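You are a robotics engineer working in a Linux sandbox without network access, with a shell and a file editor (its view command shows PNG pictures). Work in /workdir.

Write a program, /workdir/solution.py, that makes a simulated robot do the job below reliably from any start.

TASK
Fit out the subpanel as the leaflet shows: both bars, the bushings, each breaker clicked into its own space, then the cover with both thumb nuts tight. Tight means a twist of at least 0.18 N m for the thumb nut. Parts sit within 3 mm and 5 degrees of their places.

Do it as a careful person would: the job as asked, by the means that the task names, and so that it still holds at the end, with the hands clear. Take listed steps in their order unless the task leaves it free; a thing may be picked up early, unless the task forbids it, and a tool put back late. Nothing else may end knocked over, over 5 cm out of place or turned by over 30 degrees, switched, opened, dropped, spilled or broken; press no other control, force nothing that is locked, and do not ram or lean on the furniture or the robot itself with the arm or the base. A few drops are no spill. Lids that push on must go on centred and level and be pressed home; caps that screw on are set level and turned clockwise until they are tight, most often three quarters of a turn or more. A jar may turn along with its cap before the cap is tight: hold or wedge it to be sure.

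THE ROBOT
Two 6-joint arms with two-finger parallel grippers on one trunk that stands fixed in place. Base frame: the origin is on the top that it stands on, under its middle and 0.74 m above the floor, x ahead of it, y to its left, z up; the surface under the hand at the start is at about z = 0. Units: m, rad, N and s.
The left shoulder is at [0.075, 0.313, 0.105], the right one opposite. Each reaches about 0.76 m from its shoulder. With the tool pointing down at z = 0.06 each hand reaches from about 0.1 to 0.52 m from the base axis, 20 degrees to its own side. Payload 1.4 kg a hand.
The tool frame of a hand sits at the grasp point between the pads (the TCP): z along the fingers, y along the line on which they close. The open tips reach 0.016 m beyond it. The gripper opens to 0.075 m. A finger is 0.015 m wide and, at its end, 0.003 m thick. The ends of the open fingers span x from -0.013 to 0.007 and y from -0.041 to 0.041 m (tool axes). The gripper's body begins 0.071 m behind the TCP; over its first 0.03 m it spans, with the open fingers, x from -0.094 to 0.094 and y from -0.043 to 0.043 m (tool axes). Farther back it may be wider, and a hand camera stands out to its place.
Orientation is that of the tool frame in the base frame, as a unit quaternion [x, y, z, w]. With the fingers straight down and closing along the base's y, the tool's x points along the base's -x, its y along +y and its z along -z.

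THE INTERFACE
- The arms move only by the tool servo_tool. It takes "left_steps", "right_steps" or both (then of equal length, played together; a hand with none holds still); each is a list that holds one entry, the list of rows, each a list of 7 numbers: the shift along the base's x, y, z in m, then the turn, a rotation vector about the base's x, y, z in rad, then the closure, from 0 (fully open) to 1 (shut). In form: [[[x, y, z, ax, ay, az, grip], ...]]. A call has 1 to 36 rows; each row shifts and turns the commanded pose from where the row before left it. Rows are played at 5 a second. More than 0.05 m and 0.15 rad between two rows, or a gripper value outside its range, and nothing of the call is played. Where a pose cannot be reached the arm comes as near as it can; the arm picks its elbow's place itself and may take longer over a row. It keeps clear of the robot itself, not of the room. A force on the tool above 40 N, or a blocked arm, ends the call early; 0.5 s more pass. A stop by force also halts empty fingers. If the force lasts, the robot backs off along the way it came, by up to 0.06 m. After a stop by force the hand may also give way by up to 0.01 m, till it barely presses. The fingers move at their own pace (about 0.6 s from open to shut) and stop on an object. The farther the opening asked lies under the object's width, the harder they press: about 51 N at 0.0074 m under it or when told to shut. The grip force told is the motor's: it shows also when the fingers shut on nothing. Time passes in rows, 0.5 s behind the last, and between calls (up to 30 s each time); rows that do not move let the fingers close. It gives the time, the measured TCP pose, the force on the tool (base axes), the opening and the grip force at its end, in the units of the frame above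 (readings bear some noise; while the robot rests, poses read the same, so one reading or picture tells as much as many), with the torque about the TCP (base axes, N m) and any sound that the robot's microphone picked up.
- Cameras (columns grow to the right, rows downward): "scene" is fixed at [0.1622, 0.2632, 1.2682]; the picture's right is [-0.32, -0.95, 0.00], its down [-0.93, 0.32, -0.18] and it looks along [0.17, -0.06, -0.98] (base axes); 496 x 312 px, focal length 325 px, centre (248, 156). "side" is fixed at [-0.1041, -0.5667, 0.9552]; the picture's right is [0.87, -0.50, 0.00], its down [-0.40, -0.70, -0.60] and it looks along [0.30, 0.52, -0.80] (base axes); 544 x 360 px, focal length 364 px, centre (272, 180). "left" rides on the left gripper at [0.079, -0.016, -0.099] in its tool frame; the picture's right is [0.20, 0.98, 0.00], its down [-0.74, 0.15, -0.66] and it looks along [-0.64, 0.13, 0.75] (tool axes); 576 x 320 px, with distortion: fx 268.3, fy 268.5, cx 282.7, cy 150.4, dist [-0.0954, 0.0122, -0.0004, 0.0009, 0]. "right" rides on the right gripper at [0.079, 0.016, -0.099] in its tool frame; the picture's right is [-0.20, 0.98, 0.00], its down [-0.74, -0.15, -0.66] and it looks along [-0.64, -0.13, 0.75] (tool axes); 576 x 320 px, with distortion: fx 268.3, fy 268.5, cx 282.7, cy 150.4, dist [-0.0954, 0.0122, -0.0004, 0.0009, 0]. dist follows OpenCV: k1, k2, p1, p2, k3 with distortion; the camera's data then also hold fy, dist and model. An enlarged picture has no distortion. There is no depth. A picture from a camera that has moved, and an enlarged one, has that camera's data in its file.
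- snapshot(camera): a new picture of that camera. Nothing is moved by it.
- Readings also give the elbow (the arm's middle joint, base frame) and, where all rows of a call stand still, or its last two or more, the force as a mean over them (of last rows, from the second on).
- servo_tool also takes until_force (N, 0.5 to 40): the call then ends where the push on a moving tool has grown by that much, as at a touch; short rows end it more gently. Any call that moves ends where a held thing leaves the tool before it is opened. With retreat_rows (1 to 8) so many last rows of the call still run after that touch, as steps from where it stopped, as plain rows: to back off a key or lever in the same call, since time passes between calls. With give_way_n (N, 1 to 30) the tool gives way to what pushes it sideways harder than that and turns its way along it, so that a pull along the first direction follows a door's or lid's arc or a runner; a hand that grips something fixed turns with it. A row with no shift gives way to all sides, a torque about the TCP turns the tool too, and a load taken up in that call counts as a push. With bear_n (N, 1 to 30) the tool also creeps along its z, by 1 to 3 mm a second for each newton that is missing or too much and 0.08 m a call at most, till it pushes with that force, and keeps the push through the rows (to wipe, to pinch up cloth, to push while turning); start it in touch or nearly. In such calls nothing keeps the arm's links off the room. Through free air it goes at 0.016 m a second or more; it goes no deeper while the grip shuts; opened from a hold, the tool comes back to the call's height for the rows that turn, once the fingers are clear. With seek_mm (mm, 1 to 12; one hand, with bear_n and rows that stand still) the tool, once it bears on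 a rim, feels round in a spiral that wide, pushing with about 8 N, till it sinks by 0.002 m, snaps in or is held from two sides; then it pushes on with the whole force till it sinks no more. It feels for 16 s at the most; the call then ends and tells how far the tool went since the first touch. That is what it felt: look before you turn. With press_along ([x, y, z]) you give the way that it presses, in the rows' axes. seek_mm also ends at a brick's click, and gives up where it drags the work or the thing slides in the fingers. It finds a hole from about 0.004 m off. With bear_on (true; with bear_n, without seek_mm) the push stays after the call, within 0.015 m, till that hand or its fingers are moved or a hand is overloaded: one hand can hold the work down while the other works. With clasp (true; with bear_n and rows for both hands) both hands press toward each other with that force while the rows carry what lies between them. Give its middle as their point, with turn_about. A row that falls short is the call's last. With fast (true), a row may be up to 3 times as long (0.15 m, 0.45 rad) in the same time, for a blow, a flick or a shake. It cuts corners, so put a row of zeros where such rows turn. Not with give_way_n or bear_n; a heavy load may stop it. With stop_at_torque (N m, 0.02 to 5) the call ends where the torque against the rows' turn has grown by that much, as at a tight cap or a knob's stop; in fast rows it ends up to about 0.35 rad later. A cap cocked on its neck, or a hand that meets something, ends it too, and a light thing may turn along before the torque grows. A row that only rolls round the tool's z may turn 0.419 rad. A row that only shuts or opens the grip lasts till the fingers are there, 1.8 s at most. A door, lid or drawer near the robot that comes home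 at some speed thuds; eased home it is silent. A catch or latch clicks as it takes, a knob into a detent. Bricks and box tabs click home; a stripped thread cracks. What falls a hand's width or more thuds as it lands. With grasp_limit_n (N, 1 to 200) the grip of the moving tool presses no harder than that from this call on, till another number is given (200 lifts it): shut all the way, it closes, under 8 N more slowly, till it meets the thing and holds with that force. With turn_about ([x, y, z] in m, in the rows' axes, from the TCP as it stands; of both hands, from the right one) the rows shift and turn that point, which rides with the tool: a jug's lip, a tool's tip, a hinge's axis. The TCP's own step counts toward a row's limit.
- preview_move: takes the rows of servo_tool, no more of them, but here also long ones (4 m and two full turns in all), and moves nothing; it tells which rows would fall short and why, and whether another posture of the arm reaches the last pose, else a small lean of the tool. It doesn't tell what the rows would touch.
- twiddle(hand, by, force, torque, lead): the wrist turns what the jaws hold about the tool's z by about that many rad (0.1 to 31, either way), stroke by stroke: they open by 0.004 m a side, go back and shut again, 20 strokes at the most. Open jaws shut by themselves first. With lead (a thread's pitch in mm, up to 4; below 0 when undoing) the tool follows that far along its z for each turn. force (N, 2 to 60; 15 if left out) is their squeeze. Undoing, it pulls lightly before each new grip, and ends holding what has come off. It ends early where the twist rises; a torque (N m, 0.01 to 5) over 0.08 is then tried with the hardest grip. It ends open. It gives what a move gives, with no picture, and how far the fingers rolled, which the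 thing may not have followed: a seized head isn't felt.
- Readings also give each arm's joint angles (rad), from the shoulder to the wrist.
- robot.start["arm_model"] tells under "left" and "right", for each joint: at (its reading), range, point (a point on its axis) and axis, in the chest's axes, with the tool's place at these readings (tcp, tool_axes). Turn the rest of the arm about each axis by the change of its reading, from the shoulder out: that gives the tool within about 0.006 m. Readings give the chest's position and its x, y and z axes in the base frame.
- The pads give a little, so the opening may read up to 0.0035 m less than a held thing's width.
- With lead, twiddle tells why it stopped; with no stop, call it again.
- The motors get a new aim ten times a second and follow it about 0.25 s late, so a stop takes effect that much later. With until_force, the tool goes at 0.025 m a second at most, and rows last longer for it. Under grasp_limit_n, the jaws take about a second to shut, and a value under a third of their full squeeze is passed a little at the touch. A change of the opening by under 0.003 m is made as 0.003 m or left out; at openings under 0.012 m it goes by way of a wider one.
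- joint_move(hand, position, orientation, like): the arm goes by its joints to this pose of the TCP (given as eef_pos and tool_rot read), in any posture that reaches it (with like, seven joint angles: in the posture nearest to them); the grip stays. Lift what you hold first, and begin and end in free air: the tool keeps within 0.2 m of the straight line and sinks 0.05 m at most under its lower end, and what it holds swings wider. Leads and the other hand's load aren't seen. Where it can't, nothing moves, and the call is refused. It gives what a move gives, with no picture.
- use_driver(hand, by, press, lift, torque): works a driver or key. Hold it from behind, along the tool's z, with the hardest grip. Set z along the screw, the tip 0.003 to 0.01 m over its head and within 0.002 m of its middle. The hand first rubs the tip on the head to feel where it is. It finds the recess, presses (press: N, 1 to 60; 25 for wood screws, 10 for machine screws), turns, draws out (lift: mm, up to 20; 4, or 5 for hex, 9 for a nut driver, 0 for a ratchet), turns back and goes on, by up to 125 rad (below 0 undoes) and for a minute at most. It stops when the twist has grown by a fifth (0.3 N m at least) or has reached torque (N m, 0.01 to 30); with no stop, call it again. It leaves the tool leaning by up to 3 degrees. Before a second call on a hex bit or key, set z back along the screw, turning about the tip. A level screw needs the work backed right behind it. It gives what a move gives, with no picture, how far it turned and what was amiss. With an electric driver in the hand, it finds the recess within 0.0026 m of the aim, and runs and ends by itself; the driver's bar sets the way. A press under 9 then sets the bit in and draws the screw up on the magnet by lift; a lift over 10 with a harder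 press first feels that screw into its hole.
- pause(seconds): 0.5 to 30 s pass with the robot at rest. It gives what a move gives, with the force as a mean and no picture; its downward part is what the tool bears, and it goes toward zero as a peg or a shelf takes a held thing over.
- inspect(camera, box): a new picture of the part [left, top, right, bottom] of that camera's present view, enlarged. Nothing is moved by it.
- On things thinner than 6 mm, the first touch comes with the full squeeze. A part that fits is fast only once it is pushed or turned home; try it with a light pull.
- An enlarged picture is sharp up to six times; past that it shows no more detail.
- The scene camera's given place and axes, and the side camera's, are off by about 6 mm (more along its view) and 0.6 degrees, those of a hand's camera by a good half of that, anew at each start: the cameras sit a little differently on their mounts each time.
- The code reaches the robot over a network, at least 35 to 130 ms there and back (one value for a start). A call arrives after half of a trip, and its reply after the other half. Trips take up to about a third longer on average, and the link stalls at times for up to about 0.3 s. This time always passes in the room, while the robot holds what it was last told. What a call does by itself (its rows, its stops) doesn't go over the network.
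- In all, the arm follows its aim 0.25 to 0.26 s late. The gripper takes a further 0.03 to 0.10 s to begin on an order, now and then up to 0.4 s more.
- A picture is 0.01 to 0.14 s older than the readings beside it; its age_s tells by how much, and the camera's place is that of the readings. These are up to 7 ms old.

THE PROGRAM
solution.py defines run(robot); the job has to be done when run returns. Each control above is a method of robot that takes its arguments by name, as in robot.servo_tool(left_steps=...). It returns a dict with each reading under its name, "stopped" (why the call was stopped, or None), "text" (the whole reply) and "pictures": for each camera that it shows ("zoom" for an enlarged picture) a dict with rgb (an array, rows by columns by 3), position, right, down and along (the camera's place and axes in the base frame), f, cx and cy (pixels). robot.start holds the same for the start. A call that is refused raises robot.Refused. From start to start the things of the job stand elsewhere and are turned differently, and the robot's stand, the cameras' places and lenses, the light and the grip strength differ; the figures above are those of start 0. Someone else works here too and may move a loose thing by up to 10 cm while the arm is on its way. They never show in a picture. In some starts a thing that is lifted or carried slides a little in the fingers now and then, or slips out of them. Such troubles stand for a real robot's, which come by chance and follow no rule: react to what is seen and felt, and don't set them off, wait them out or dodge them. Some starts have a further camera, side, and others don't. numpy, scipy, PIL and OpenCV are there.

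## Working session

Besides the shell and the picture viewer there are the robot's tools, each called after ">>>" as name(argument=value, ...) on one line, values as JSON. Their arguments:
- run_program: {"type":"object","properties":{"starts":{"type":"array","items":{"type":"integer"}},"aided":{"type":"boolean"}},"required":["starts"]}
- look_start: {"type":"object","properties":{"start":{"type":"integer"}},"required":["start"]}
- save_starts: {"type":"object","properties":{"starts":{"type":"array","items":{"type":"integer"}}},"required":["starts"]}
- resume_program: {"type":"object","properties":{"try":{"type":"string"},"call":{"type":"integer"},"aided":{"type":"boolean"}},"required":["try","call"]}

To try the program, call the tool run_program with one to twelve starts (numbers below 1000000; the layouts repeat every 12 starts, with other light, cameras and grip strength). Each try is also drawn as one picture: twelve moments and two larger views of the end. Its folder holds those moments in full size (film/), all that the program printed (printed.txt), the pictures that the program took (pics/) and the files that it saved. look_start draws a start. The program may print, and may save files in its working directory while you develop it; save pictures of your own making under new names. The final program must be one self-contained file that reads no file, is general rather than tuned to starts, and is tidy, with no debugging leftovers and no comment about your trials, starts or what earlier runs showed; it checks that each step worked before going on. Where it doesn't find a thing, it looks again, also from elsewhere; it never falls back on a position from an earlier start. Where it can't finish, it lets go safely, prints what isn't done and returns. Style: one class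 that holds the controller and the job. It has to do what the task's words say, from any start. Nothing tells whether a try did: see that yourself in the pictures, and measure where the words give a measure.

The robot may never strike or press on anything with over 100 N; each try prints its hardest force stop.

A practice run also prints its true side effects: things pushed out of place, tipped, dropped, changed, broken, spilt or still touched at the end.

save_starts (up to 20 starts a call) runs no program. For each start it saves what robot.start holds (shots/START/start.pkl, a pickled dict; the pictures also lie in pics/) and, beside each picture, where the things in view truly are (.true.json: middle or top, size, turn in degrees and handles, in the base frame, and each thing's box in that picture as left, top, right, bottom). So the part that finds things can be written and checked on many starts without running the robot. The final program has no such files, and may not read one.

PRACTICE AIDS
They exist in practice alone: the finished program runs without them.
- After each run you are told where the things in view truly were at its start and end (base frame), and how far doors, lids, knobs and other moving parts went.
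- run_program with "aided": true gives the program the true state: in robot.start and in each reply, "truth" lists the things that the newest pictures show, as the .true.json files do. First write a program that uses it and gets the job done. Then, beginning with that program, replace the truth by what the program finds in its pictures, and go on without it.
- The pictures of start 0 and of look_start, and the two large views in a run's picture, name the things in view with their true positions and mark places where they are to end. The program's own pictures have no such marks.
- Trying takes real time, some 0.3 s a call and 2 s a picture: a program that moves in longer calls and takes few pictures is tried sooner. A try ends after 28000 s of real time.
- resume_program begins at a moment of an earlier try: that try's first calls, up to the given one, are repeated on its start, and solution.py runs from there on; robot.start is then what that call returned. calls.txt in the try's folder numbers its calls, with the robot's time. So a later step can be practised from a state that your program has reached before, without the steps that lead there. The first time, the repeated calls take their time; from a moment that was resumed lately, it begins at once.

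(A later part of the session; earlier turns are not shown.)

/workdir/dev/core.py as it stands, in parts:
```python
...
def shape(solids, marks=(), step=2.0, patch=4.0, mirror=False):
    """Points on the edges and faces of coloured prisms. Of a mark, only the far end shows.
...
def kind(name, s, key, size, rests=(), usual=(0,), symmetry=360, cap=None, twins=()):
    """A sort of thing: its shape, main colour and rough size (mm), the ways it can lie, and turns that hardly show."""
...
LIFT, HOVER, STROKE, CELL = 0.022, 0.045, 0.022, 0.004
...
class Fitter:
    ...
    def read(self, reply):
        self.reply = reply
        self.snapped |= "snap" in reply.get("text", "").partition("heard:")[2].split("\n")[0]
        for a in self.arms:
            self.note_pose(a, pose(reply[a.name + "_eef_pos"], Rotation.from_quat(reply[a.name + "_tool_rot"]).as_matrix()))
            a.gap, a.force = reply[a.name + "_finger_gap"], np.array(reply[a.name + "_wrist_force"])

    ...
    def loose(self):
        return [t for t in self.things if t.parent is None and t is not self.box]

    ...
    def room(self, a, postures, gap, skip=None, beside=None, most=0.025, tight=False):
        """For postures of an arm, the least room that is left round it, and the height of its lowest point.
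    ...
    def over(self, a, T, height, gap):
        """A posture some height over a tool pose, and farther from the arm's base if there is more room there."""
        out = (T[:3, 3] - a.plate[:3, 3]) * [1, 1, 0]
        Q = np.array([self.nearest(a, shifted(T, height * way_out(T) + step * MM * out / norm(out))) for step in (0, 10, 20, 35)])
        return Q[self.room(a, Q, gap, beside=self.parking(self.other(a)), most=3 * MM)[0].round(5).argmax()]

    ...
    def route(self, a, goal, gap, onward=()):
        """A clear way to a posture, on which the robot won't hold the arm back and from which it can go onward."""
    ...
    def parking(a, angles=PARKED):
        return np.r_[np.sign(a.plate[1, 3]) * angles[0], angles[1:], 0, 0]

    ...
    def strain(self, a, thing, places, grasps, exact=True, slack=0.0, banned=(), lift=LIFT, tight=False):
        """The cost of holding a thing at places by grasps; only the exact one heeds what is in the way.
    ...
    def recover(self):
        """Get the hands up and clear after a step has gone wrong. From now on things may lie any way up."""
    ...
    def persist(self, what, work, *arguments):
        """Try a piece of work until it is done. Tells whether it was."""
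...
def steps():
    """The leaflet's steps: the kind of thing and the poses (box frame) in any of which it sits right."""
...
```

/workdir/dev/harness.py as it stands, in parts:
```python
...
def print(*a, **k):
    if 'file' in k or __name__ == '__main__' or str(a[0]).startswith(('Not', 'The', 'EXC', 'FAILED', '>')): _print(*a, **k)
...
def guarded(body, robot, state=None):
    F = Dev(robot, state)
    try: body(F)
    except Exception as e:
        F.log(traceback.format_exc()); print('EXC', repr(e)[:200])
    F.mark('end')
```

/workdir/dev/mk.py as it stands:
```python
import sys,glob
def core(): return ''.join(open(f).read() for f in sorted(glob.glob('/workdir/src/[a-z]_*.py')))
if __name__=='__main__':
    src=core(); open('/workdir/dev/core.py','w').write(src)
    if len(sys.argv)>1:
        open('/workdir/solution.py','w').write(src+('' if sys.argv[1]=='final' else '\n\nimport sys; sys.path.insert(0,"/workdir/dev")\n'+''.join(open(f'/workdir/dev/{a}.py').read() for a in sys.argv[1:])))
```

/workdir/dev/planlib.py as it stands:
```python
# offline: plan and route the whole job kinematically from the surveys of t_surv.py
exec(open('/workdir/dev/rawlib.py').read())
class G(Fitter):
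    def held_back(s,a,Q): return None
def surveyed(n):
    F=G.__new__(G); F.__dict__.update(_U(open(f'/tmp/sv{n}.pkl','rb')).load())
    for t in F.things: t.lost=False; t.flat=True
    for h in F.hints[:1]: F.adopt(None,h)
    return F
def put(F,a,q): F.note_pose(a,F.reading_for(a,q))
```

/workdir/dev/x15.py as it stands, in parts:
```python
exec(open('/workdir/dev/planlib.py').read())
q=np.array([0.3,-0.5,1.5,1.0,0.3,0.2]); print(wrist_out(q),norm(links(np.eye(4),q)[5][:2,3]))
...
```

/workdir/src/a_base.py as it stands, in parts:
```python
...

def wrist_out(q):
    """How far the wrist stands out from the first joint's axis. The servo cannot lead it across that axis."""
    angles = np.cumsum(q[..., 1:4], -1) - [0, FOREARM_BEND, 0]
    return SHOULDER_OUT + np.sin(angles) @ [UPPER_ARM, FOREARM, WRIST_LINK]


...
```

```bash
cd /workdir/dev; export OMP_NUM_THREADS=1 OPENBLAS_NUM_THREADS=1; cat > t_route3.py <<'E'
exec(open('/workdir/dev/planlib.py').read())
def one(L):
    F=surveyed(L); F.rng=rng=np.random.default_rng(L); F.banned=[]; out=[]
    for a in F.arms: put(F,a,F.parking(a))
    for a in F.arms:
        Q=[F.parking(a)]
        for t in F.loose():
            if not t.kind.grasps: continue
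            c=F.strain(a,t,[t.T],t.kind.grasps)[0]; ok=np.flatnonzero(np.isfinite(c))
            if len(ok): g=t.kind.grasps[rng.choice(ok)]; Q.append(F.over(a,t.T@g.pick,HOVER,0.05))
        Q=[q for q in Q if F.room(a,q[None],0.05)[0][0]>0]
        for _ in range(22 if len(Q)>2 else 0):
            i,j=rng.choice(len(Q),2,replace=False); put(F,a,Q[i]); r=[]
            for mode in (0,1):
                globals()['wrist_out']=real if mode else lambda q:np.ones(np.shape(q)[:-1])
                try: w=F.route(a,Q[j],0.05); r.append(real(w).min())
                except RuntimeError: r.append(np.nan)
            out.append(r+[min(real(Q[i]),real(Q[j]))])
        put(F,a,F.parking(a))
    return out
real=wrist_out
from multiprocessing import Pool
R=np.array(sum(Pool(2).map(one,range(12),1),[])); print(len(R),'no way old/new',np.isnan(R[:,:2]).sum(0),'near axis old/new/ends',(R<0.03).sum(0),'least',np.nanmin(R,0))
E
timeout 560 python3 t_route3.py; cat > rs.py <<'E'
def body(F):
    F.read(F.robot.start); F.arms[1].astray = True; F.arms[1].opening = F.arms[1].gap; F.recover()
    name, seats = steps()[0]
    F.persist('fitting the ' + name, F.fit_out, name, seats)
def run(robot): guarded(body, robot, '/workdir/runs/063_start362/state_97.pkl')
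E
python3 mk.py harness rs
```

```text
528 no way old/new [0 0] near axis old/new/ends [0 0 0] least [0.1397 0.1397 0.1398]
```

>>> resume_program(try="062_start362", call=112, aided=true)

```text
start 362: the program ran to its end; ended at 300 s after 53 calls; force stops 0; side effects: none; picture: runs/066_start362/film.png
truly, at the start (base frame, m): neutral bar middle [0.574, -0.076, 0.008], turned 90.0 degrees; ground bar middle [0.454, -0.141, 0.008], turned 82.0 degrees; cable bushing middle [0.433, -0.017, 0.013], turned 13.0 degrees; cable bushing middle [0.461, 0.051, 0.013], turned 51.0 degrees; cable bushing middle [0.411, -0.304, 0.013], turned 63.0 degrees; subpanel cover middle [0.285, 0.045, 0.023], turned -90.0 degrees; orange double breaker middle [0.44, -0.727, 0.025], turned 85.0 degrees; yellow breaker middle [0.254, -0.728, 0.012], turned -168.0 degrees; white breaker middle [0.156, -0.631, 0.012], turned -7.0 degrees; blue breaker middle [0.088, -0.795, 0.012], turned 29.0 degrees; yellow breaker middle [0.421, -0.581, 0.012], turned 178.0 degrees; yellow breaker middle [0.417, -0.447, 0.012], turned 137.0 degrees; white breaker middle [0.316, -0.561, 0.012], turned -104.0 degrees; thumb nut middle [0.202, -0.523, 0.008], turned 73.0 degrees; thumb nut middle [0.311, -0.484, 0.008], turned -76.0 degrees
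truly, at the end (base frame, m): neutral bar middle [0.195, -0.241, 0.034], turned -90.0 degrees; ground bar middle [0.454, -0.141, 0.008], turned 82.0 degrees; cable bushing middle [0.433, -0.017, 0.013], turned 13.0 degrees; cable bushing middle [0.461, 0.051, 0.013], turned 51.0 degrees; cable bushing middle [0.411, -0.304, 0.013], turned 63.0 degrees; subpanel cover middle [0.285, 0.045, 0.023], turned -90.0 degrees; orange double breaker middle [0.44, -0.727, 0.025], turned 85.0 degrees; yellow breaker middle [0.254, -0.728, 0.012], turned -168.0 degrees; white breaker middle [0.156, -0.631, 0.012], turned -7.0 degrees; blue breaker middle [0.088, -0.795, 0.012], turned 29.0 degrees; yellow breaker middle [0.421, -0.581, 0.012], turned 178.0 degrees; yellow breaker middle [0.417, -0.447, 0.012], turned 137.0 degrees; white breaker middle [0.316, -0.561, 0.012], turned -104.0 degrees; thumb nut middle [0.202, -0.523, 0.008], turned 73.0 degrees; thumb nut middle [0.311, -0.484, 0.008], turned -76.0 degrees; leaflet middle [0.608, -0.397, 0.133], turned -82.0 degrees
```

```bash
cd /workdir; ls; cp -r src src_067; cd dev; python3 mk.py final; cd ..; wc -l solution.py; python3 -c "import ast;ast.parse(open('solution.py').read())"; grep -n -i -E "truth|pickle|open\(|harness" solution.py | head; diff final_062.py solution.py | head -120
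```

```text
dev
final_062.py
mont.py
pics
runs
shots
solution.py
src
src_027
src_028
src_033
src_034
src_041
src_043
src_044
src_048
src_057
src_058
src_060
src_061
src_062
start0
v
2734 solution.py
127a128,133
> def wrist_out(q):
>     """How far the wrist stands out from the first joint's axis. The servo cannot lead it across that axis."""
>     angles = np.cumsum(q[..., 1:4], -1) - [0, FOREARM_BEND, 0]
>     return SHOULDER_OUT + np.sin(angles) @ [UPPER_ARM, FOREARM, WRIST_LINK]
> 
> 
1742c1748,1749
<         clear = np.logical_and.accumulate((room[2:] >= need_room) & (lowest[2:] >= need_height))
---
>         need_out = np.minimum(wrist_out(ends)[:, None] - 0.015 + 0.15 * from_ends, 0.1).min(0)
>         clear = np.logical_and.accumulate((room[2:] >= need_room) & (lowest[2:] >= need_height) & (wrist_out(way[i]) >= need_out))
1867c1874,1875
<         """Bring an arm's command, which has run away from the arm, back to close by where it is."""
---
>         """Bring an arm's command, which has run away, back to the arm: close by, or in an easy posture if the hand is high up."""
>         easy = [np.r_[self.reply[a.name + "_joint angles"][0], RAISED, 0, 0]] * int(a.read[2, 3] > 0.25)
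1869c1877
<         Q = np.array([self.nearest(a, shifted(self.tool(a), shift)) for shift in shifts])
---
>         Q = np.array(easy + [self.nearest(a, shifted(self.tool(a), shift)) for shift in shifts])
1871c1879
<             T = self.reading_for(a, q)
---
>             T, like = self.reading_for(a, q), np.r_[q[:2], 0, q[2:4], q[4] + np.pi / 2, q[5]]
1873c1881
<                 self.read(self.robot.joint_move(hand=a.name, position=T[:3, 3].tolist(), like=list(self.reply[a.name + "_joint angles"]),
---
>                 self.read(self.robot.joint_move(hand=a.name, position=T[:3, 3].tolist(), like=like.tolist(),
```

>>> run_program(starts=[366,367,368,369,370,371])

```text
start 366: the program ran to its end; ended at 1473 s after 1088 calls; force stops 0; side effects: none; picture: runs/067_start366/film.png
truly, at the start (base frame, m): neutral bar middle [0.502, 0.138, 0.008], turned 57.0 degrees; ground bar middle [0.463, -0.038, 0.008], turned 64.0 degrees; cable bushing middle [0.476, -0.119, 0.013], turned 19.0 degrees; cable bushing middle [0.366, -0.263, 0.013], turned 85.0 degrees; cable bushing middle [0.226, -0.515, 0.013], turned -162.0 degrees; subpanel cover middle [0.293, 0.085, 0.023], turned -79.0 degrees; orange double breaker middle [0.417, -0.632, 0.025], turned 132.0 degrees; yellow breaker middle [0.302, -0.532, 0.012], turned 93.0 degrees; white breaker middle [0.1, -0.556, 0.012], turned 120.0 degrees; blue breaker middle [0.175, -0.733, 0.012], turned -163.0 degrees; yellow breaker middle [0.301, -0.715, 0.012], turned -174.0 degrees; yellow breaker middle [0.441, -0.284, 0.012], turned -57.0 degrees; white breaker middle [0.425, -0.464, 0.012], turned 102.0 degrees; thumb nut middle [0.495, -0.644, 0.008], turned -115.0 degrees;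 thumb nut middle [0.404, -0.751, 0.008], turned 138.0 degrees
truly, at the end (base frame, m): neutral bar middle [0.194, -0.243, 0.034], turned -90.0 degrees; ground bar middle [0.194, -0.358, 0.034], turned -90.0 degrees; cable bushing middle [0.152, -0.37, 0.049], turned -90.0 degrees; cable bushing middle [0.151, -0.3, 0.049], turned 90.0 degrees; cable bushing middle [0.152, -0.23, 0.049], turned 90.0 degrees; subpanel cover middle [0.244, -0.301, 0.073], turned -90.0 degrees; orange double breaker middle [0.271, -0.224, 0.047], turned -90.0 degrees; yellow breaker middle [0.271, -0.338, 0.047], turned -90.0 degrees; white breaker middle [0.271, -0.287, 0.047], turned -90.0 degrees; blue breaker middle [0.271, -0.313, 0.047], turned -90.0 degrees; yellow breaker middle [0.271, -0.363, 0.047], turned -90.0 degrees; yellow breaker middle [0.271, -0.262, 0.047], turned -90.0 degrees; white breaker middle [0.271, -0.389, 0.047], turned -90.0 degrees; thumb nut middle [0.21, -0.174, 0.072], turned -175.0 degrees; thumb nut middle [0.21, -0.426, 0.072], turned -53.0 degrees
Setback in fitting the yellow breaker: the right arm was held up on its way: stopped in row 14 (right hand): the held thing left the tool; the comman
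Setback in fitting the white breaker: the right arm was held up on its way: stopped in row 24 (right hand): the held thing left the tool; the comman
The subpanel is fitted out.

start 367: the program ran to its end; ended at 1442 s after 1045 calls; force stops 0; side effects: none; picture: runs/067_start367/film.png
truly, at the start (base frame, m): neutral bar middle [0.46, 0.076, 0.008], turned -77.0 degrees; ground bar middle [0.568, 0.033, 0.008], turned -15.0 degrees; cable bushing middle [0.497, -0.156, 0.013], turned -54.0 degrees; cable bushing middle [0.5, -0.039, 0.013], turned 124.0 degrees; cable bushing middle [0.446, -0.44, 0.013], turned 162.0 degrees; subpanel cover middle [0.271, 0.075, 0.023], turned -63.0 degrees; orange double breaker middle [0.508, -0.564, 0.025], turned 18.0 degrees; yellow breaker middle [0.439, -0.242, 0.012], turned -168.0 degrees; white breaker middle [0.259, -0.498, 0.012], turned 130.0 degrees; blue breaker middle [0.033, -0.527, 0.012], turned -70.0 degrees; yellow breaker middle [0.373, -0.708, 0.012], turned -1.0 degrees; yellow breaker middle [0.401, -0.555, 0.012], turned -179.0 degrees; white breaker middle [0.093, -0.645, 0.012], turned 59.0 degrees; thumb nut middle [0.216, -0.83, 0.008], turned 142.0 degrees; thumb nut middle [0.378, -0.79, 0.008], turned 18.0 degrees; leaflet middle [0.655, -0.265, 0.133], turned -92.0 degrees
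truly, at the end (base frame, m): neutral bar middle [0.244, -0.243, 0.034], turned -91.0 degrees; ground bar middle [0.244, -0.358, 0.034], turned 90.0 degrees; cable bushing middle [0.202, -0.3, 0.049], turned 90.0 degrees; cable bushing middle [0.201, -0.37, 0.049], turned 89.0 degrees; cable bushing middle [0.201, -0.23, 0.049], turned -90.0 degrees; subpanel cover middle [0.296, -0.3, 0.073], turned -90.0 degrees; orange double breaker middle [0.321, -0.224, 0.047], turned -90.0 degrees; yellow breaker middle [0.321, -0.363, 0.047], turned -90.0 degrees; white breaker middle [0.321, -0.287, 0.047], turned -90.0 degrees; blue breaker middle [0.321, -0.313, 0.047], turned -90.0 degrees; yellow breaker middle [0.321, -0.262, 0.047], turned -90.0 degrees; yellow breaker middle [0.321, -0.338, 0.047], turned -90.0 degrees; white breaker middle [0.321, -0.389, 0.047], turned -90.0 degrees; thumb nut middle [0.26, -0.174, 0.072], turned 36.0 degrees; thumb nut middle [0.26, -0.426, 0.072], turned -167.0 degrees
The subpanel is fitted out.

start 368: the program ran to its end; ended at 1392 s after 994 calls; force stops 0; side effects: none; picture: runs/067_start368/film.png
truly, at the start (base frame, m): neutral bar middle [0.527, 0.785, 0.008], turned -132.0 degrees; ground bar middle [0.578, 0.688, 0.008], turned 2.0 degrees; cable bushing middle [0.492, 0.27, 0.013], turned 132.0 degrees; cable bushing middle [0.474, 0.669, 0.013], turned 177.0 degrees; cable bushing middle [0.424, 0.529, 0.013], turned 108.0 degrees; subpanel cover middle [0.28, 0.672, 0.023], turned -92.0 degrees; orange double breaker middle [0.035, -0.111, 0.025], turned -111.0 degrees; yellow breaker middle [0.447, 0.376, 0.012], turned 3.0 degrees; white breaker middle [0.13, 0.049, 0.012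], turned -55.0 degrees; blue breaker middle [0.331, -0.159, 0.012], turned -147.0 degrees; yellow breaker middle [0.308, 0.103, 0.012], turned 82.0 degrees; yellow breaker middle [0.427, 0.173, 0.012], turned -89.0 degrees; white breaker middle [0.409, 0.041, 0.012], turned -91.0 degrees; thumb nut middle [0.319, 0.179, 0.008], turned 0.0 degrees; thumb nut middle [0.309, 0.026, 0.008], turned 150.0 degrees; cable staple carton middle [0.67, -0.15, 0.035], turned -99.0 degrees
truly, at the end (base frame, m): neutral bar middle [0.244, 0.407, 0.034], turned 90.0 degrees; ground bar middle [0.245, 0.291, 0.034], turned 90.0 degrees; cable bushing middle [0.202, 0.35, 0.049], turned -90.0 degrees; cable bushing middle [0.201, 0.28, 0.049], turned 91.0 degrees; cable bushing middle [0.202, 0.42, 0.049], turned 90.0 degrees; subpanel cover middle [0.296, 0.35, 0.073], turned -90.0 degrees; orange double breaker middle [0.321, 0.426, 0.047], turned -90.0 degrees; yellow breaker middle [0.321, 0.287, 0.047], turned -90.0 degrees; white breaker middle [0.321, 0.363, 0.047], turned -90.0 degrees; blue breaker middle [0.321, 0.337, 0.047], turned -90.0 degrees; yellow breaker middle [0.321, 0.388, 0.047], turned -90.0 degrees; yellow breaker middle [0.321, 0.312, 0.047], turned -90.0 degrees; white breaker middle [0.321, 0.261, 0.047], turned -90.0 degrees; thumb nut middle [0.26, 0.224, 0.072], turned 80.0 degrees; thumb nut middle [0.26, 0.476, 0.072], turned -88.0 degrees
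Setback in fitting the neutral bar: the left arm was held up on its way: stopped in row 20 (left hand): the held thing left the tool; the commande
Setback in fitting the ground bar: the left arm was held up on its way: stopped in row 21 (left hand): the held thing left the tool; the commande
The subpanel is fitted out.

start 369: the program ran to its end; ended at 2691 s after 2152 calls; force stops 0; side effects: none; picture: runs/067_start369/film.png
truly, at the start (base frame, m): neutral bar middle [0.423, 0.093, 0.008], turned -150.0 degrees; ground bar middle [0.566, 0.006, 0.008], turned 63.0 degrees; cable bushing middle [0.421, -0.019, 0.013], turned 120.0 degrees; cable bushing middle [0.411, -0.24, 0.013], turned -149.0 degrees; cable bushing middle [0.366, -0.543, 0.013], turned -82.0 degrees; subpanel cover middle [0.232, 0.108, 0.021], turned 95.0 degrees; orange double breaker middle [0.017, -0.629, 0.025], turned -112.0 degrees; yellow breaker middle [0.318, -0.729, 0.012], turned -65.0 degrees; white breaker middle [0.366, -0.62, 0.012], turned -78.0 degrees; blue breaker middle [0.26, -0.495, 0.012], turned 113.0 degrees; yellow breaker middle [0.085, -0.52, 0.012], turned 100.0 degrees; yellow breaker middle [0.434, -0.317, 0.012], turned -166.0 degrees; white breaker middle [0.403, -0.465, 0.012], turned -167.0 degrees; thumb nut middle [0.205, -0.563, 0.008], turned -155.0 degrees; thumb nut middle [0.198, -0.801, 0.008], turned 112.0 degrees; leaflet middle [0.621, -0.319, 0.133], turned -83.0 degrees
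truly, at the end (base frame, m): neutral bar middle [0.194, -0.242, 0.034], turned -90.0 degrees; ground bar middle [0.194, -0.358, 0.034], turned -89.0 degrees; cable bushing middle [0.152, -0.3, 0.049], turned 90.0 degrees; cable bushing middle [0.151, -0.23, 0.049], turned -90.0 degrees; cable bushing middle [0.152, -0.37, 0.049], turned -90.0 degrees; subpanel cover middle [0.244, -0.3, 0.073], turned -90.0 degrees; orange double breaker middle [0.271, -0.224, 0.047], turned -90.0 degrees; yellow breaker middle [0.271, -0.262, 0.047], turned -90.0 degrees; white breaker middle [0.271, -0.389, 0.047], turned -90.0 degrees; blue breaker middle [0.271, -0.313, 0.047], turned -90.0 degrees; yellow breaker middle [0.271, -0.338, 0.047], turned -90.0 degrees; yellow breaker middle [0.271, -0.364, 0.047], turned -90.0 degrees; white breaker middle [0.271, -0.287, 0.047], turned -90.0 degrees; thumb nut middle [0.21, -0.174, 0.072], turned 15.0 degrees; thumb nut middle [0.21, -0.426, 0.072], turned -82.0 degrees
Setback in fitting the yellow breaker: the right arm was held up on its way: stopped in row 19 (right hand): the held thing left the tool; the comman
Setback in fitting the white breaker: the white breaker is not where it was
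Setback in fitting the white breaker: the right arm was held up on its way: stopped in row 26 (right hand): the held thing left the tool; the comman
Setback in fitting the white breaker: the right arm was held up on its way: stopped in row 17 (right hand): the held thing left the tool; the comman
Setback in fitting the white breaker: the white breaker did not get into a fitting grasp
Setback in fitting the white breaker: the white breaker did not get into a fitting grasp
Setback in fitting the white breaker: no way was found to fetch a white breaker
Setback in fitting the white breaker: the right hand was held up: stopped in row 2 (right hand): the held thing left the tool; the commanded pose is
The subpanel is fitted out.

start 370: the program ran to its end; ended at 1470 s after 1001 calls; force stops 0; side effects: none; picture: runs/067_start370/film.png
truly, at the start (base frame, m): neutral bar middle [0.352, 0.245, 0.008], turned 142.0 degrees; ground bar middle [0.574, -0.039, 0.008], turned -7.0 degrees; cable bushing middle [0.511, 0.014, 0.013], turned 105.0 degrees; cable bushing middle [0.42, -0.367, 0.013], turned -109.0 degrees; cable bushing middle [0.449, -0.287, 0.013], turned 121.0 degrees; subpanel cover middle [0.235, 0.011, 0.02], turned -167.0 degrees; orange double breaker middle [0.212, -0.808, 0.025], turned -131.0 degrees; yellow breaker middle [0.292, -0.503, 0.012], turned 175.0 degrees; white breaker middle [0.396, -0.644, 0.012], turned 84.0 degrees; blue breaker middle [0.296, -0.595, 0.012], turned 98.0 degrees; yellow breaker middle [0.355, -0.799, 0.012], turned -64.0 degrees; yellow breaker middle [0.117, -0.697, 0.012], turned 175.0 degrees; white breaker middle [0.099, -0.557, 0.012], turned -104.0 degrees; thumb nut middle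 [0.123, -0.373, 0.008], turned 149.0 degrees; thumb nut middle [0.43, -0.487, 0.008], turned 102.0 degrees
truly, at the end (base frame, m): neutral bar middle [0.194, -0.243, 0.034], turned -90.0 degrees; ground bar middle [0.195, -0.359, 0.034], turned -90.0 degrees; cable bushing middle [0.152, -0.3, 0.049], turned 90.0 degrees; cable bushing middle [0.152, -0.23, 0.049], turned -90.0 degrees; cable bushing middle [0.152, -0.37, 0.049], turned 90.0 degrees; subpanel cover middle [0.246, -0.301, 0.073], turned -90.0 degrees; orange double breaker middle [0.271, -0.224, 0.047], turned -90.0 degrees; yellow breaker middle [0.271, -0.363, 0.047], turned -90.0 degrees; white breaker middle [0.271, -0.389, 0.047], turned -90.0 degrees; blue breaker middle [0.271, -0.313, 0.047], turned -90.0 degrees; yellow breaker middle [0.271, -0.262, 0.047], turned -90.0 degrees; yellow breaker middle [0.271, -0.338, 0.047], turned -90.0 degrees; white breaker middle [0.271, -0.287, 0.047], turned -90.0 degrees; thumb nut middle [0.21, -0.426, 0.072], turned -130.0 degrees; thumb nut middle [0.21, -0.174, 0.072], turned 85.0 degrees
The subpanel is fitted out.

start 371: the program ran to its end; ended at 1668 s after 1114 calls; force stops 0; side effects: none; picture: runs/067_start371/film.png
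truly, at the start (base frame, m): neutral bar middle [0.453, 0.635, 0.008], turned 100.0 degrees; ground bar middle [0.522, 0.712, 0.008], turned 67.0 degrees; cable bushing middle [0.436, 0.326, 0.013], turned -112.0 degrees; cable bushing middle [0.559, 0.577, 0.013], turned 2.0 degrees; cable bushing middle [0.446, 0.527, 0.013], turned -49.0 degrees; subpanel cover middle [0.225, 0.568, 0.023], turned -110.0 degrees; orange double breaker middle [0.425, 0.145, 0.025], turned -32.0 degrees; yellow breaker middle [0.045, -0.129, 0.012], turned -172.0 degrees; white breaker middle [0.246, -0.153, 0.012], turned 9.0 degrees; blue breaker middle [0.31, -0.193, 0.012], turned -82.0 degrees; yellow breaker middle [0.193, -0.366, 0.012], turned 71.0 degrees; yellow breaker middle [0.464, -0.079, 0.012], turned 60.0 degrees; white breaker middle [0.367, -0.356, 0.012], turned 171.0 degrees; thumb nut middle [0.307, -0.08, 0.008], turned 75.0 degrees; thumb nut middle [0.441, 0.031, 0.008], turned 74.0 degrees; cable staple carton middle [0.62, -0.3, 0.035], turned -99.0 degrees
truly, at the end (base frame, m): neutral bar middle [0.194, 0.258, 0.034], turned 90.0 degrees; ground bar middle [0.193, 0.142, 0.034], turned -90.0 degrees; cable bushing middle [0.151, 0.27, 0.049], turned -90.0 degrees; cable bushing middle [0.151, 0.13, 0.049], turned -90.0 degrees; cable bushing middle [0.152, 0.2, 0.049], turned 90.0 degrees; subpanel cover middle [0.246, 0.2, 0.073], turned -90.0 degrees; orange double breaker middle [0.271, 0.276, 0.047], turned -90.0 degrees; yellow breaker middle [0.271, 0.238, 0.047], turned -90.0 degrees; white breaker middle [0.271, 0.213, 0.047], turned -90.0 degrees; blue breaker middle [0.271, 0.187, 0.047], turned -90.0 degrees; yellow breaker middle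 [0.271, 0.162, 0.047], turned -90.0 degrees; yellow breaker middle [0.271, 0.137, 0.047], turned -90.0 degrees; white breaker middle [0.271, 0.111, 0.047], turned -90.0 degrees; thumb nut middle [0.21, 0.326, 0.072], turned -154.0 degrees; thumb nut middle [0.21, 0.074, 0.072], turned 57.0 degrees
Setback in fitting the blue breaker: the left hand was held up: stopped in row 2 (left hand): the held thing left the tool; the commanded pose is n
Setback in fitting the blue breaker: the blue breaker is not where it was
The subpanel is fitted out.
```

```bash
cd /workdir; cp solution.py final_067.py; md5sum solution.py; ls runs | tail -8; ls runs/067_start369; cat runs/067_start369/printed.txt | cut -c1-220; grep -c . runs/067_start369/calls.txt
```

```text
78f0bc1af8c7f62af28dae4f293a15ab  solution.py
065_start362
066_start362
067_start366
067_start367
067_start368
067_start369
067_start370
067_start371
calls.txt
film
film.png
pics
printed.txt
solution.py
Setback in fitting the yellow breaker: the right arm was held up on its way: stopped in row 19 (right hand): the held thing left the tool; the comman
Setback in fitting the white breaker: the white breaker is not where it was
Setback in fitting the white breaker: the right arm was held up on its way: stopped in row 26 (right hand): the held thing left the tool; the comman
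Setback in fitting the white breaker: the right arm was held up on its way: stopped in row 17 (right hand): the held thing left the tool; the comman
Setback in fitting the white breaker: the white breaker did not get into a fitting grasp
Setback in fitting the white breaker: the white breaker did not get into a fitting grasp
Setback in fitting the white breaker: no way was found to fetch a white breaker
Setback in fitting the white breaker: the right hand was held up: stopped in row 2 (right hand): the held thing left the tool; the commanded pose is
The subpanel is fitted out.
2152
```

View /workdir/runs/067_start369/film.png

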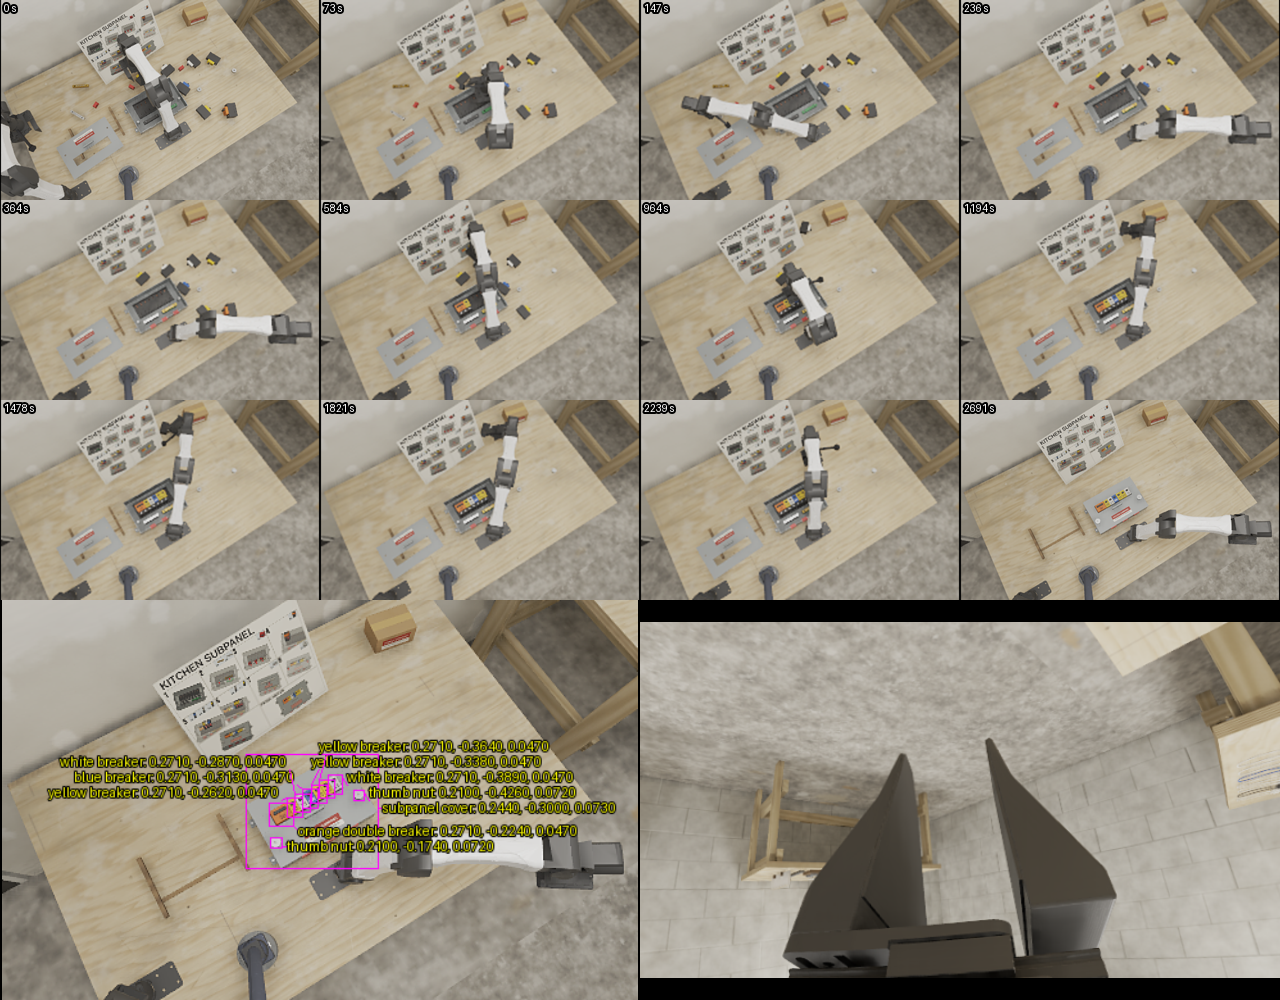

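>>> run_program(starts=[372,373,374,375,376,377])

```text
start 372: the program ran to its end; ended at 1673 s after 1127 calls; force stops 0; side effects: none; picture: runs/068_start372/film.png
truly, at the start (base frame, m): neutral bar middle [0.49, 0.297, 0.008], turned -96.0 degrees; ground bar middle [0.596, 0.421, 0.008], turned -112.0 degrees; cable bushing middle [0.636, 0.502, 0.013], turned 3.0 degrees; cable bushing middle [0.408, 0.335, 0.013], turned 31.0 degrees; cable bushing middle [0.435, 0.181, 0.013], turned -93.0 degrees; subpanel cover middle [0.355, 0.546, 0.021], turned -97.0 degrees; orange double breaker middle [0.419, -0.171, 0.025], turned -139.0 degrees; yellow breaker middle [0.207, -0.182, 0.012], turned 104.0 degrees; white breaker middle [0.496, 0.021, 0.012], turned 27.0 degrees; blue breaker middle [0.128, 0.049, 0.012], turned -124.0 degrees; yellow breaker middle [0.274, -0.424, 0.012], turned 107.0 degrees; yellow breaker middle [0.427, 0.043, 0.012], turned 178.0 degrees; white breaker middle [0.51, -0.285, 0.012], turned -170.0 degrees; thumb nut middle [0.098, -0.182, 0.008], turned 163.0 degrees; thumb nut middle [0.502, -0.064, 0.008], turned 101.0 degrees; cable staple carton middle [0.67, -0.35, 0.035], turned -99.0 degrees
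truly, at the end (base frame, m): neutral bar middle [0.244, 0.207, 0.034], turned -90.0 degrees; ground bar middle [0.243, 0.093, 0.034], turned 90.0 degrees; cable bushing middle [0.201, 0.08, 0.049], turned -90.0 degrees; cable bushing middle [0.201, 0.22, 0.049], turned -90.0 degrees; cable bushing middle [0.202, 0.15, 0.049], turned -90.0 degrees; subpanel cover middle [0.296, 0.149, 0.073], turned -90.0 degrees; orange double breaker middle [0.321, 0.226, 0.047], turned -90.0 degrees; yellow breaker middle [0.321, 0.188, 0.047], turned -90.0 degrees; white breaker middle [0.321, 0.061, 0.047], turned -90.0 degrees; blue breaker middle [0.321, 0.137, 0.047], turned -90.0 degrees; yellow breaker middle [0.321, 0.112, 0.047], turned -90.0 degrees; yellow breaker middle [0.321, 0.087, 0.047], turned -90.0 degrees; white breaker middle [0.321, 0.163, 0.047], turned -90.0 degrees; thumb nut middle [0.26, 0.024, 0.072], turned -75.0 degrees; thumb nut middle [0.26, 0.276, 0.072], turned -32.0 degrees
Setback in fitting the ground bar: the ground bar is not where it was
The subpanel is fitted out.

start 373: the program ran to its end; ended at 1440 s after 1003 calls; force stops 0; side effects: none; picture: runs/068_start373/film.png
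truly, at the start (base frame, m): neutral bar middle [0.44, 0.288, 0.008], turned -57.0 degrees; ground bar middle [0.613, 0.47, 0.008], turned 139.0 degrees; cable bushing middle [0.473, 0.183, 0.013], turned 142.0 degrees; cable bushing middle [0.522, -0.051, 0.013], turned 61.0 degrees; cable bushing middle [0.425, 0.155, 0.013], turned -93.0 degrees; subpanel cover middle [0.29, 0.522, 0.019], turned 163.0 degrees; orange double breaker middle [0.315, -0.186, 0.025], turned -23.0 degrees; yellow breaker middle [0.236, -0.352, 0.012], turned -157.0 degrees; white breaker middle [0.44, -0.26, 0.012], turned 21.0 degrees; blue breaker middle [0.131, 0.015, 0.012], turned 39.0 degrees; yellow breaker middle [0.337, -0.294, 0.012], turned 96.0 degrees; yellow breaker middle [0.145, -0.108, 0.012], turned -101.0 degrees; white breaker middle [0.472, 0.064, 0.012], turned 53.0 degrees; thumb nut middle [0.339, -0.101, 0.008], turned 121.0 degrees; thumb nut middle [0.467, -0.026, 0.008], turned 122.0 degrees; cable staple carton middle [0.67, -0.35, 0.035], turned -99.0 degrees
truly, at the end (base frame, m): neutral bar middle [0.245, 0.208, 0.034], turned -90.0 degrees; ground bar middle [0.245, 0.093, 0.034], turned 90.0 degrees; cable bushing middle [0.202, 0.22, 0.049], turned 90.0 degrees; cable bushing middle [0.202, 0.15, 0.049], turned 90.0 degrees; cable bushing middle [0.201, 0.08, 0.049], turned -90.0 degrees; subpanel cover middle [0.296, 0.149, 0.073], turned -90.0 degrees; orange double breaker middle [0.321, 0.226, 0.047], turned -90.0 degrees; yellow breaker middle [0.321, 0.087, 0.047], turned -90.0 degrees; white breaker middle [0.321, 0.163, 0.047], turned -90.0 degrees; blue breaker middle [0.321, 0.137, 0.047], turned -90.0 degrees; yellow breaker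 middle [0.321, 0.188, 0.047], turned -90.0 degrees; yellow breaker middle [0.321, 0.112, 0.047], turned -90.0 degrees; white breaker middle [0.321, 0.061, 0.047], turned -90.0 degrees; thumb nut middle [0.26, 0.276, 0.072], turned -113.0 degrees; thumb nut middle [0.26, 0.024, 0.072], turned 66.0 degrees
Setback in fitting the white breaker: the left hand was held up: stopped in row 2 (left hand): the held thing left the tool; the commanded pose is n
The subpanel is fitted out.

start 374: the program ran to its end; ended at 1390 s after 1014 calls; force stops 0; side effects: none; picture: runs/068_start374/film.png
truly, at the start (base frame, m): neutral bar middle [0.574, -0.076, 0.008], turned 90.0 degrees; ground bar middle [0.454, -0.141, 0.008], turned 82.0 degrees; cable bushing middle [0.433, -0.017, 0.013], turned 13.0 degrees; cable bushing middle [0.461, 0.051, 0.013], turned 51.0 degrees; cable bushing middle [0.411, -0.304, 0.013], turned 63.0 degrees; subpanel cover middle [0.285, 0.045, 0.023], turned -90.0 degrees; orange double breaker middle [0.44, -0.727, 0.025], turned 85.0 degrees; yellow breaker middle [0.254, -0.728, 0.012], turned -168.0 degrees; white breaker middle [0.156, -0.631, 0.012], turned -7.0 degrees; blue breaker middle [0.088, -0.795, 0.012], turned 29.0 degrees; yellow breaker middle [0.421, -0.581, 0.012], turned 178.0 degrees; yellow breaker middle [0.417, -0.447, 0.012], turned 137.0 degrees; white breaker middle [0.316, -0.561, 0.012], turned -104.0 degrees; thumb nut middle [0.202, -0.523, 0.008], turned 73.0 degrees; thumb nut middle [0.311, -0.484, 0.008], turned -76.0 degrees
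truly, at the end (base frame, m): neutral bar middle [0.194, -0.243, 0.034], turned -90.0 degrees; ground bar middle [0.194, -0.358, 0.034], turned -90.0 degrees; cable bushing middle [0.151, -0.3, 0.049], turned 90.0 degrees; cable bushing middle [0.152, -0.37, 0.049], turned 90.0 degrees; cable bushing middle [0.152, -0.23, 0.049], turned 90.0 degrees; subpanel cover middle [0.246, -0.301, 0.073], turned -90.0 degrees; orange double breaker middle [0.271, -0.224, 0.047], turned -90.0 degrees; yellow breaker middle [0.271, -0.338, 0.047], turned -90.0 degrees; white breaker middle [0.271, -0.287, 0.047], turned -90.0 degrees; blue breaker middle [0.271, -0.313, 0.047], turned -90.0 degrees; yellow breaker middle [0.271, -0.363, 0.047], turned -90.0 degrees; yellow breaker middle [0.271, -0.262, 0.047], turned -90.0 degrees; white breaker middle [0.271, -0.389, 0.047], turned -90.0 degrees; thumb nut middle [0.21, -0.174, 0.072], turned -114.0 degrees; thumb nut middle [0.21, -0.426, 0.072], turned -43.0 degrees
The subpanel is fitted out.

start 375: the program ran to its end; ended at 1557 s after 1064 calls; force stops 0; side effects: none; picture: runs/068_start375/film.png
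truly, at the start (base frame, m): neutral bar middle [0.534, 0.368, 0.008], turned 103.0 degrees; ground bar middle [0.537, 0.525, 0.008], turned 130.0 degrees; cable bushing middle [0.317, 0.323, 0.013], turned -128.0 degrees; cable bushing middle [0.455, 0.23, 0.013], turned 176.0 degrees; cable bushing middle [0.519, 0.181, 0.013], turned -113.0 degrees; subpanel cover middle [0.295, 0.536, 0.023], turned -134.0 degrees; orange double breaker middle [0.355, -0.218, 0.025], turned 88.0 degrees; yellow breaker middle [0.129, 0.07, 0.012], turned -168.0 degrees; white breaker middle [0.428, 0.035, 0.012], turned 55.0 degrees; blue breaker middle [0.46, -0.089, 0.012], turned 91.0 degrees; yellow breaker middle [0.214, -0.349, 0.012], turned 161.0 degrees; yellow breaker middle [0.429, 0.138, 0.012], turned -124.0 degrees; white breaker middle [0.125, -0.105, 0.012], turned 156.0 degrees; thumb nut middle [0.452, -0.219, 0.008], turned 157.0 degrees; thumb nut middle [0.284, -0.087, 0.008], turned -52.0 degrees; cable staple carton middle [0.67, -0.35, 0.035], turned -99.0 degrees
truly, at the end (base frame, m): neutral bar middle [0.244, 0.209, 0.034], turned -90.0 degrees; ground bar middle [0.245, 0.093, 0.034], turned 90.0 degrees; cable bushing middle [0.202, 0.08, 0.049], turned 90.0 degrees; cable bushing middle [0.202, 0.22, 0.049], turned 90.0 degrees; cable bushing middle [0.202, 0.15, 0.049], turned -90.0 degrees; subpanel cover middle [0.296, 0.149, 0.073], turned -90.0 degrees; orange double breaker middle [0.321, 0.226, 0.047], turned -90.0 degrees; yellow breaker middle [0.321, 0.112, 0.047], turned -90.0 degrees; white breaker middle [0.321, 0.061, 0.047], turned -90.0 degrees; blue breaker middle [0.321, 0.137, 0.047], turned -90.0 degrees; yellow breaker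 middle [0.321, 0.188, 0.047], turned -90.0 degrees; yellow breaker middle [0.321, 0.087, 0.047], turned -90.0 degrees; white breaker middle [0.321, 0.163, 0.047], turned -90.0 degrees; thumb nut middle [0.26, 0.024, 0.072], turned -176.0 degrees; thumb nut middle [0.26, 0.276, 0.072], turned 84.0 degrees
Setback in fitting the orange breaker: the right arm was held up on its way: stopped in row 32 (right hand): the held thing left the tool; the comman
Setback in fitting the yellow breaker: the left hand was held up: stopped in row 2 (left hand): the held thing left the tool; the commanded pose is n
The subpanel is fitted out.

start 376: the program ran to its end; ended at 1483 s after 1060 calls; force stops 0; side effects: none; picture: runs/068_start376/film.png
truly, at the start (base frame, m): neutral bar middle [0.479, 0.205, 0.008], turned 137.0 degrees; ground bar middle [0.573, 0.001, 0.008], turned -132.0 degrees; cable bushing middle [0.404, -0.226, 0.013], turned -79.0 degrees; cable bushing middle [0.463, -0.38, 0.013], turned 79.0 degrees; cable bushing middle [0.298, -0.529, 0.013], turned -107.0 degrees; subpanel cover middle [0.368, 0.081, 0.019], turned -4.0 degrees; orange double breaker middle [0.052, -0.497, 0.025], turned 60.0 degrees; yellow breaker middle [0.198, -0.499, 0.013], turned -73.0 degrees; white breaker middle [0.184, -0.632, 0.012], turned -153.0 degrees; blue breaker middle [0.391, -0.488, 0.012], turned 48.0 degrees; yellow breaker middle [0.312, -0.669, 0.012], turned -86.0 degrees; yellow breaker middle [0.165, -0.854, 0.012], turned 143.0 degrees; white breaker middle [0.338, -0.826, 0.012], turned -142.0 degrees; thumb nut middle [0.071, -0.644, 0.008], turned 68.0 degrees; thumb nut middle [0.39, -0.571, 0.008], turned -138.0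 degrees; leaflet middle [0.612, -0.313, 0.133], turned -85.0 degrees
truly, at the end (base frame, m): neutral bar middle [0.195, -0.243, 0.034], turned 90.0 degrees; ground bar middle [0.194, -0.358, 0.034], turned 90.0 degrees; cable bushing middle [0.152, -0.23, 0.049], turned -90.0 degrees; cable bushing middle [0.152, -0.37, 0.049], turned -90.0 degrees; cable bushing middle [0.151, -0.3, 0.049], turned -90.0 degrees; subpanel cover middle [0.246, -0.3, 0.073], turned -90.0 degrees; orange double breaker middle [0.271, -0.224, 0.047], turned -90.0 degrees; yellow breaker middle [0.271, -0.338, 0.047], turned -90.0 degrees; white breaker middle [0.271, -0.287, 0.047], turned -90.0 degrees; blue breaker middle [0.271, -0.313, 0.047], turned -90.0 degrees; yellow breaker middle [0.271, -0.262, 0.047], turned -90.0 degrees; yellow breaker middle [0.271, -0.363, 0.047], turned -90.0 degrees; white breaker middle [0.271, -0.389, 0.047], turned -90.0 degrees; thumb nut middle [0.21, -0.174, 0.072], turned 64.0 degrees; thumb nut middle [0.21, -0.426, 0.072], turned 120.0 degrees
Setback in fitting the bushing: the right arm finds no clear way
Setback in fitting the bushing: the bushing is not where it was
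Setback in fitting the bushing: the right arm finds no clear way
The subpanel is fitted out.

start 377: the program ran to its end; ended at 1621 s after 1140 calls; force stops 0; side effects: none; picture: runs/068_start377/film.png
truly, at the start (base frame, m): neutral bar middle [0.458, -0.16, 0.008], turned 118.0 degrees; ground bar middle [0.551, 0.065, 0.008], turned -98.0 degrees; cable bushing middle [0.444, -0.245, 0.013], turned 2.0 degrees; cable bushing middle [0.479, -0.084, 0.013], turned -41.0 degrees; cable bushing middle [0.301, -0.517, 0.013], turned -69.0 degrees; subpanel cover middle [0.407, 0.174, 0.023], turned -35.0 degrees; orange double breaker middle [0.381, -0.548, 0.025], turned -175.0 degrees; yellow breaker middle [0.482, -0.331, 0.012], turned 105.0 degrees; white breaker middle [0.503, -0.779, 0.012], turned 31.0 degrees; blue breaker middle [0.261, -0.627, 0.012], turned 36.0 degrees; yellow breaker middle [0.181, -0.86, 0.012], turned 178.0 degrees; yellow breaker middle [0.37, -0.705, 0.012], turned 163.0 degrees; white breaker middle [0.138, -0.706, 0.012], turned 132.0 degrees; thumb nut middle [0.259, -0.866, 0.008], turned -21.0 degrees; thumb nut middle [0.151, -0.524, 0.008], turned -63.0 degrees; leaflet middle [0.662, -0.437, 0.133], turned -94.0 degrees
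truly, at the end (base frame, m): neutral bar middle [0.245, -0.242, 0.034], turned -90.0 degrees; ground bar middle [0.244, -0.358, 0.034], turned 90.0 degrees; cable bushing middle [0.202, -0.23, 0.049], turned 90.0 degrees; cable bushing middle [0.201, -0.3, 0.049], turned -90.0 degrees; cable bushing middle [0.202, -0.37, 0.049], turned -90.0 degrees; subpanel cover middle [0.296, -0.3, 0.073], turned -90.0 degrees; orange double breaker middle [0.321, -0.224, 0.047], turned -90.0 degrees; yellow breaker middle [0.321, -0.262, 0.047], turned -90.0 degrees; white breaker middle [0.321, -0.389, 0.047], turned -90.0 degrees; blue breaker middle [0.321, -0.313, 0.047], turned -90.0 degrees; yellow breaker middle [0.321, -0.363, 0.047], turned -90.0 degrees; yellow breaker middle [0.321, -0.338, 0.047], turned -90.0 degrees; white breaker middle [0.321, -0.287, 0.047], turned -90.0 degrees; thumb nut middle [0.26, -0.426, 0.072], turned 147.0 degrees; thumb nut middle [0.26, -0.174, 0.072], turned 27.0 degrees
Setback in fitting the ground bar: the ground bar is not where it was
Setback in fitting the yellow breaker: the right arm was held up on its way: stopped in row 1 (right hand): the held thing left the tool; the command
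Setback in fitting the yellow breaker: the right arm was held up on its way: stopped in row 6 (right hand): the held thing left the tool; the command
Setback in fitting the yellow breaker: the right arm was held up on its way: stopped in row 13 (right hand): the held thing left the tool; the comman
Setback in fitting the yellow breaker: the right arm was held up on its way: stopped in row 6 (right hand): the held thing left the tool; the command
The subpanel is fitted out.
```

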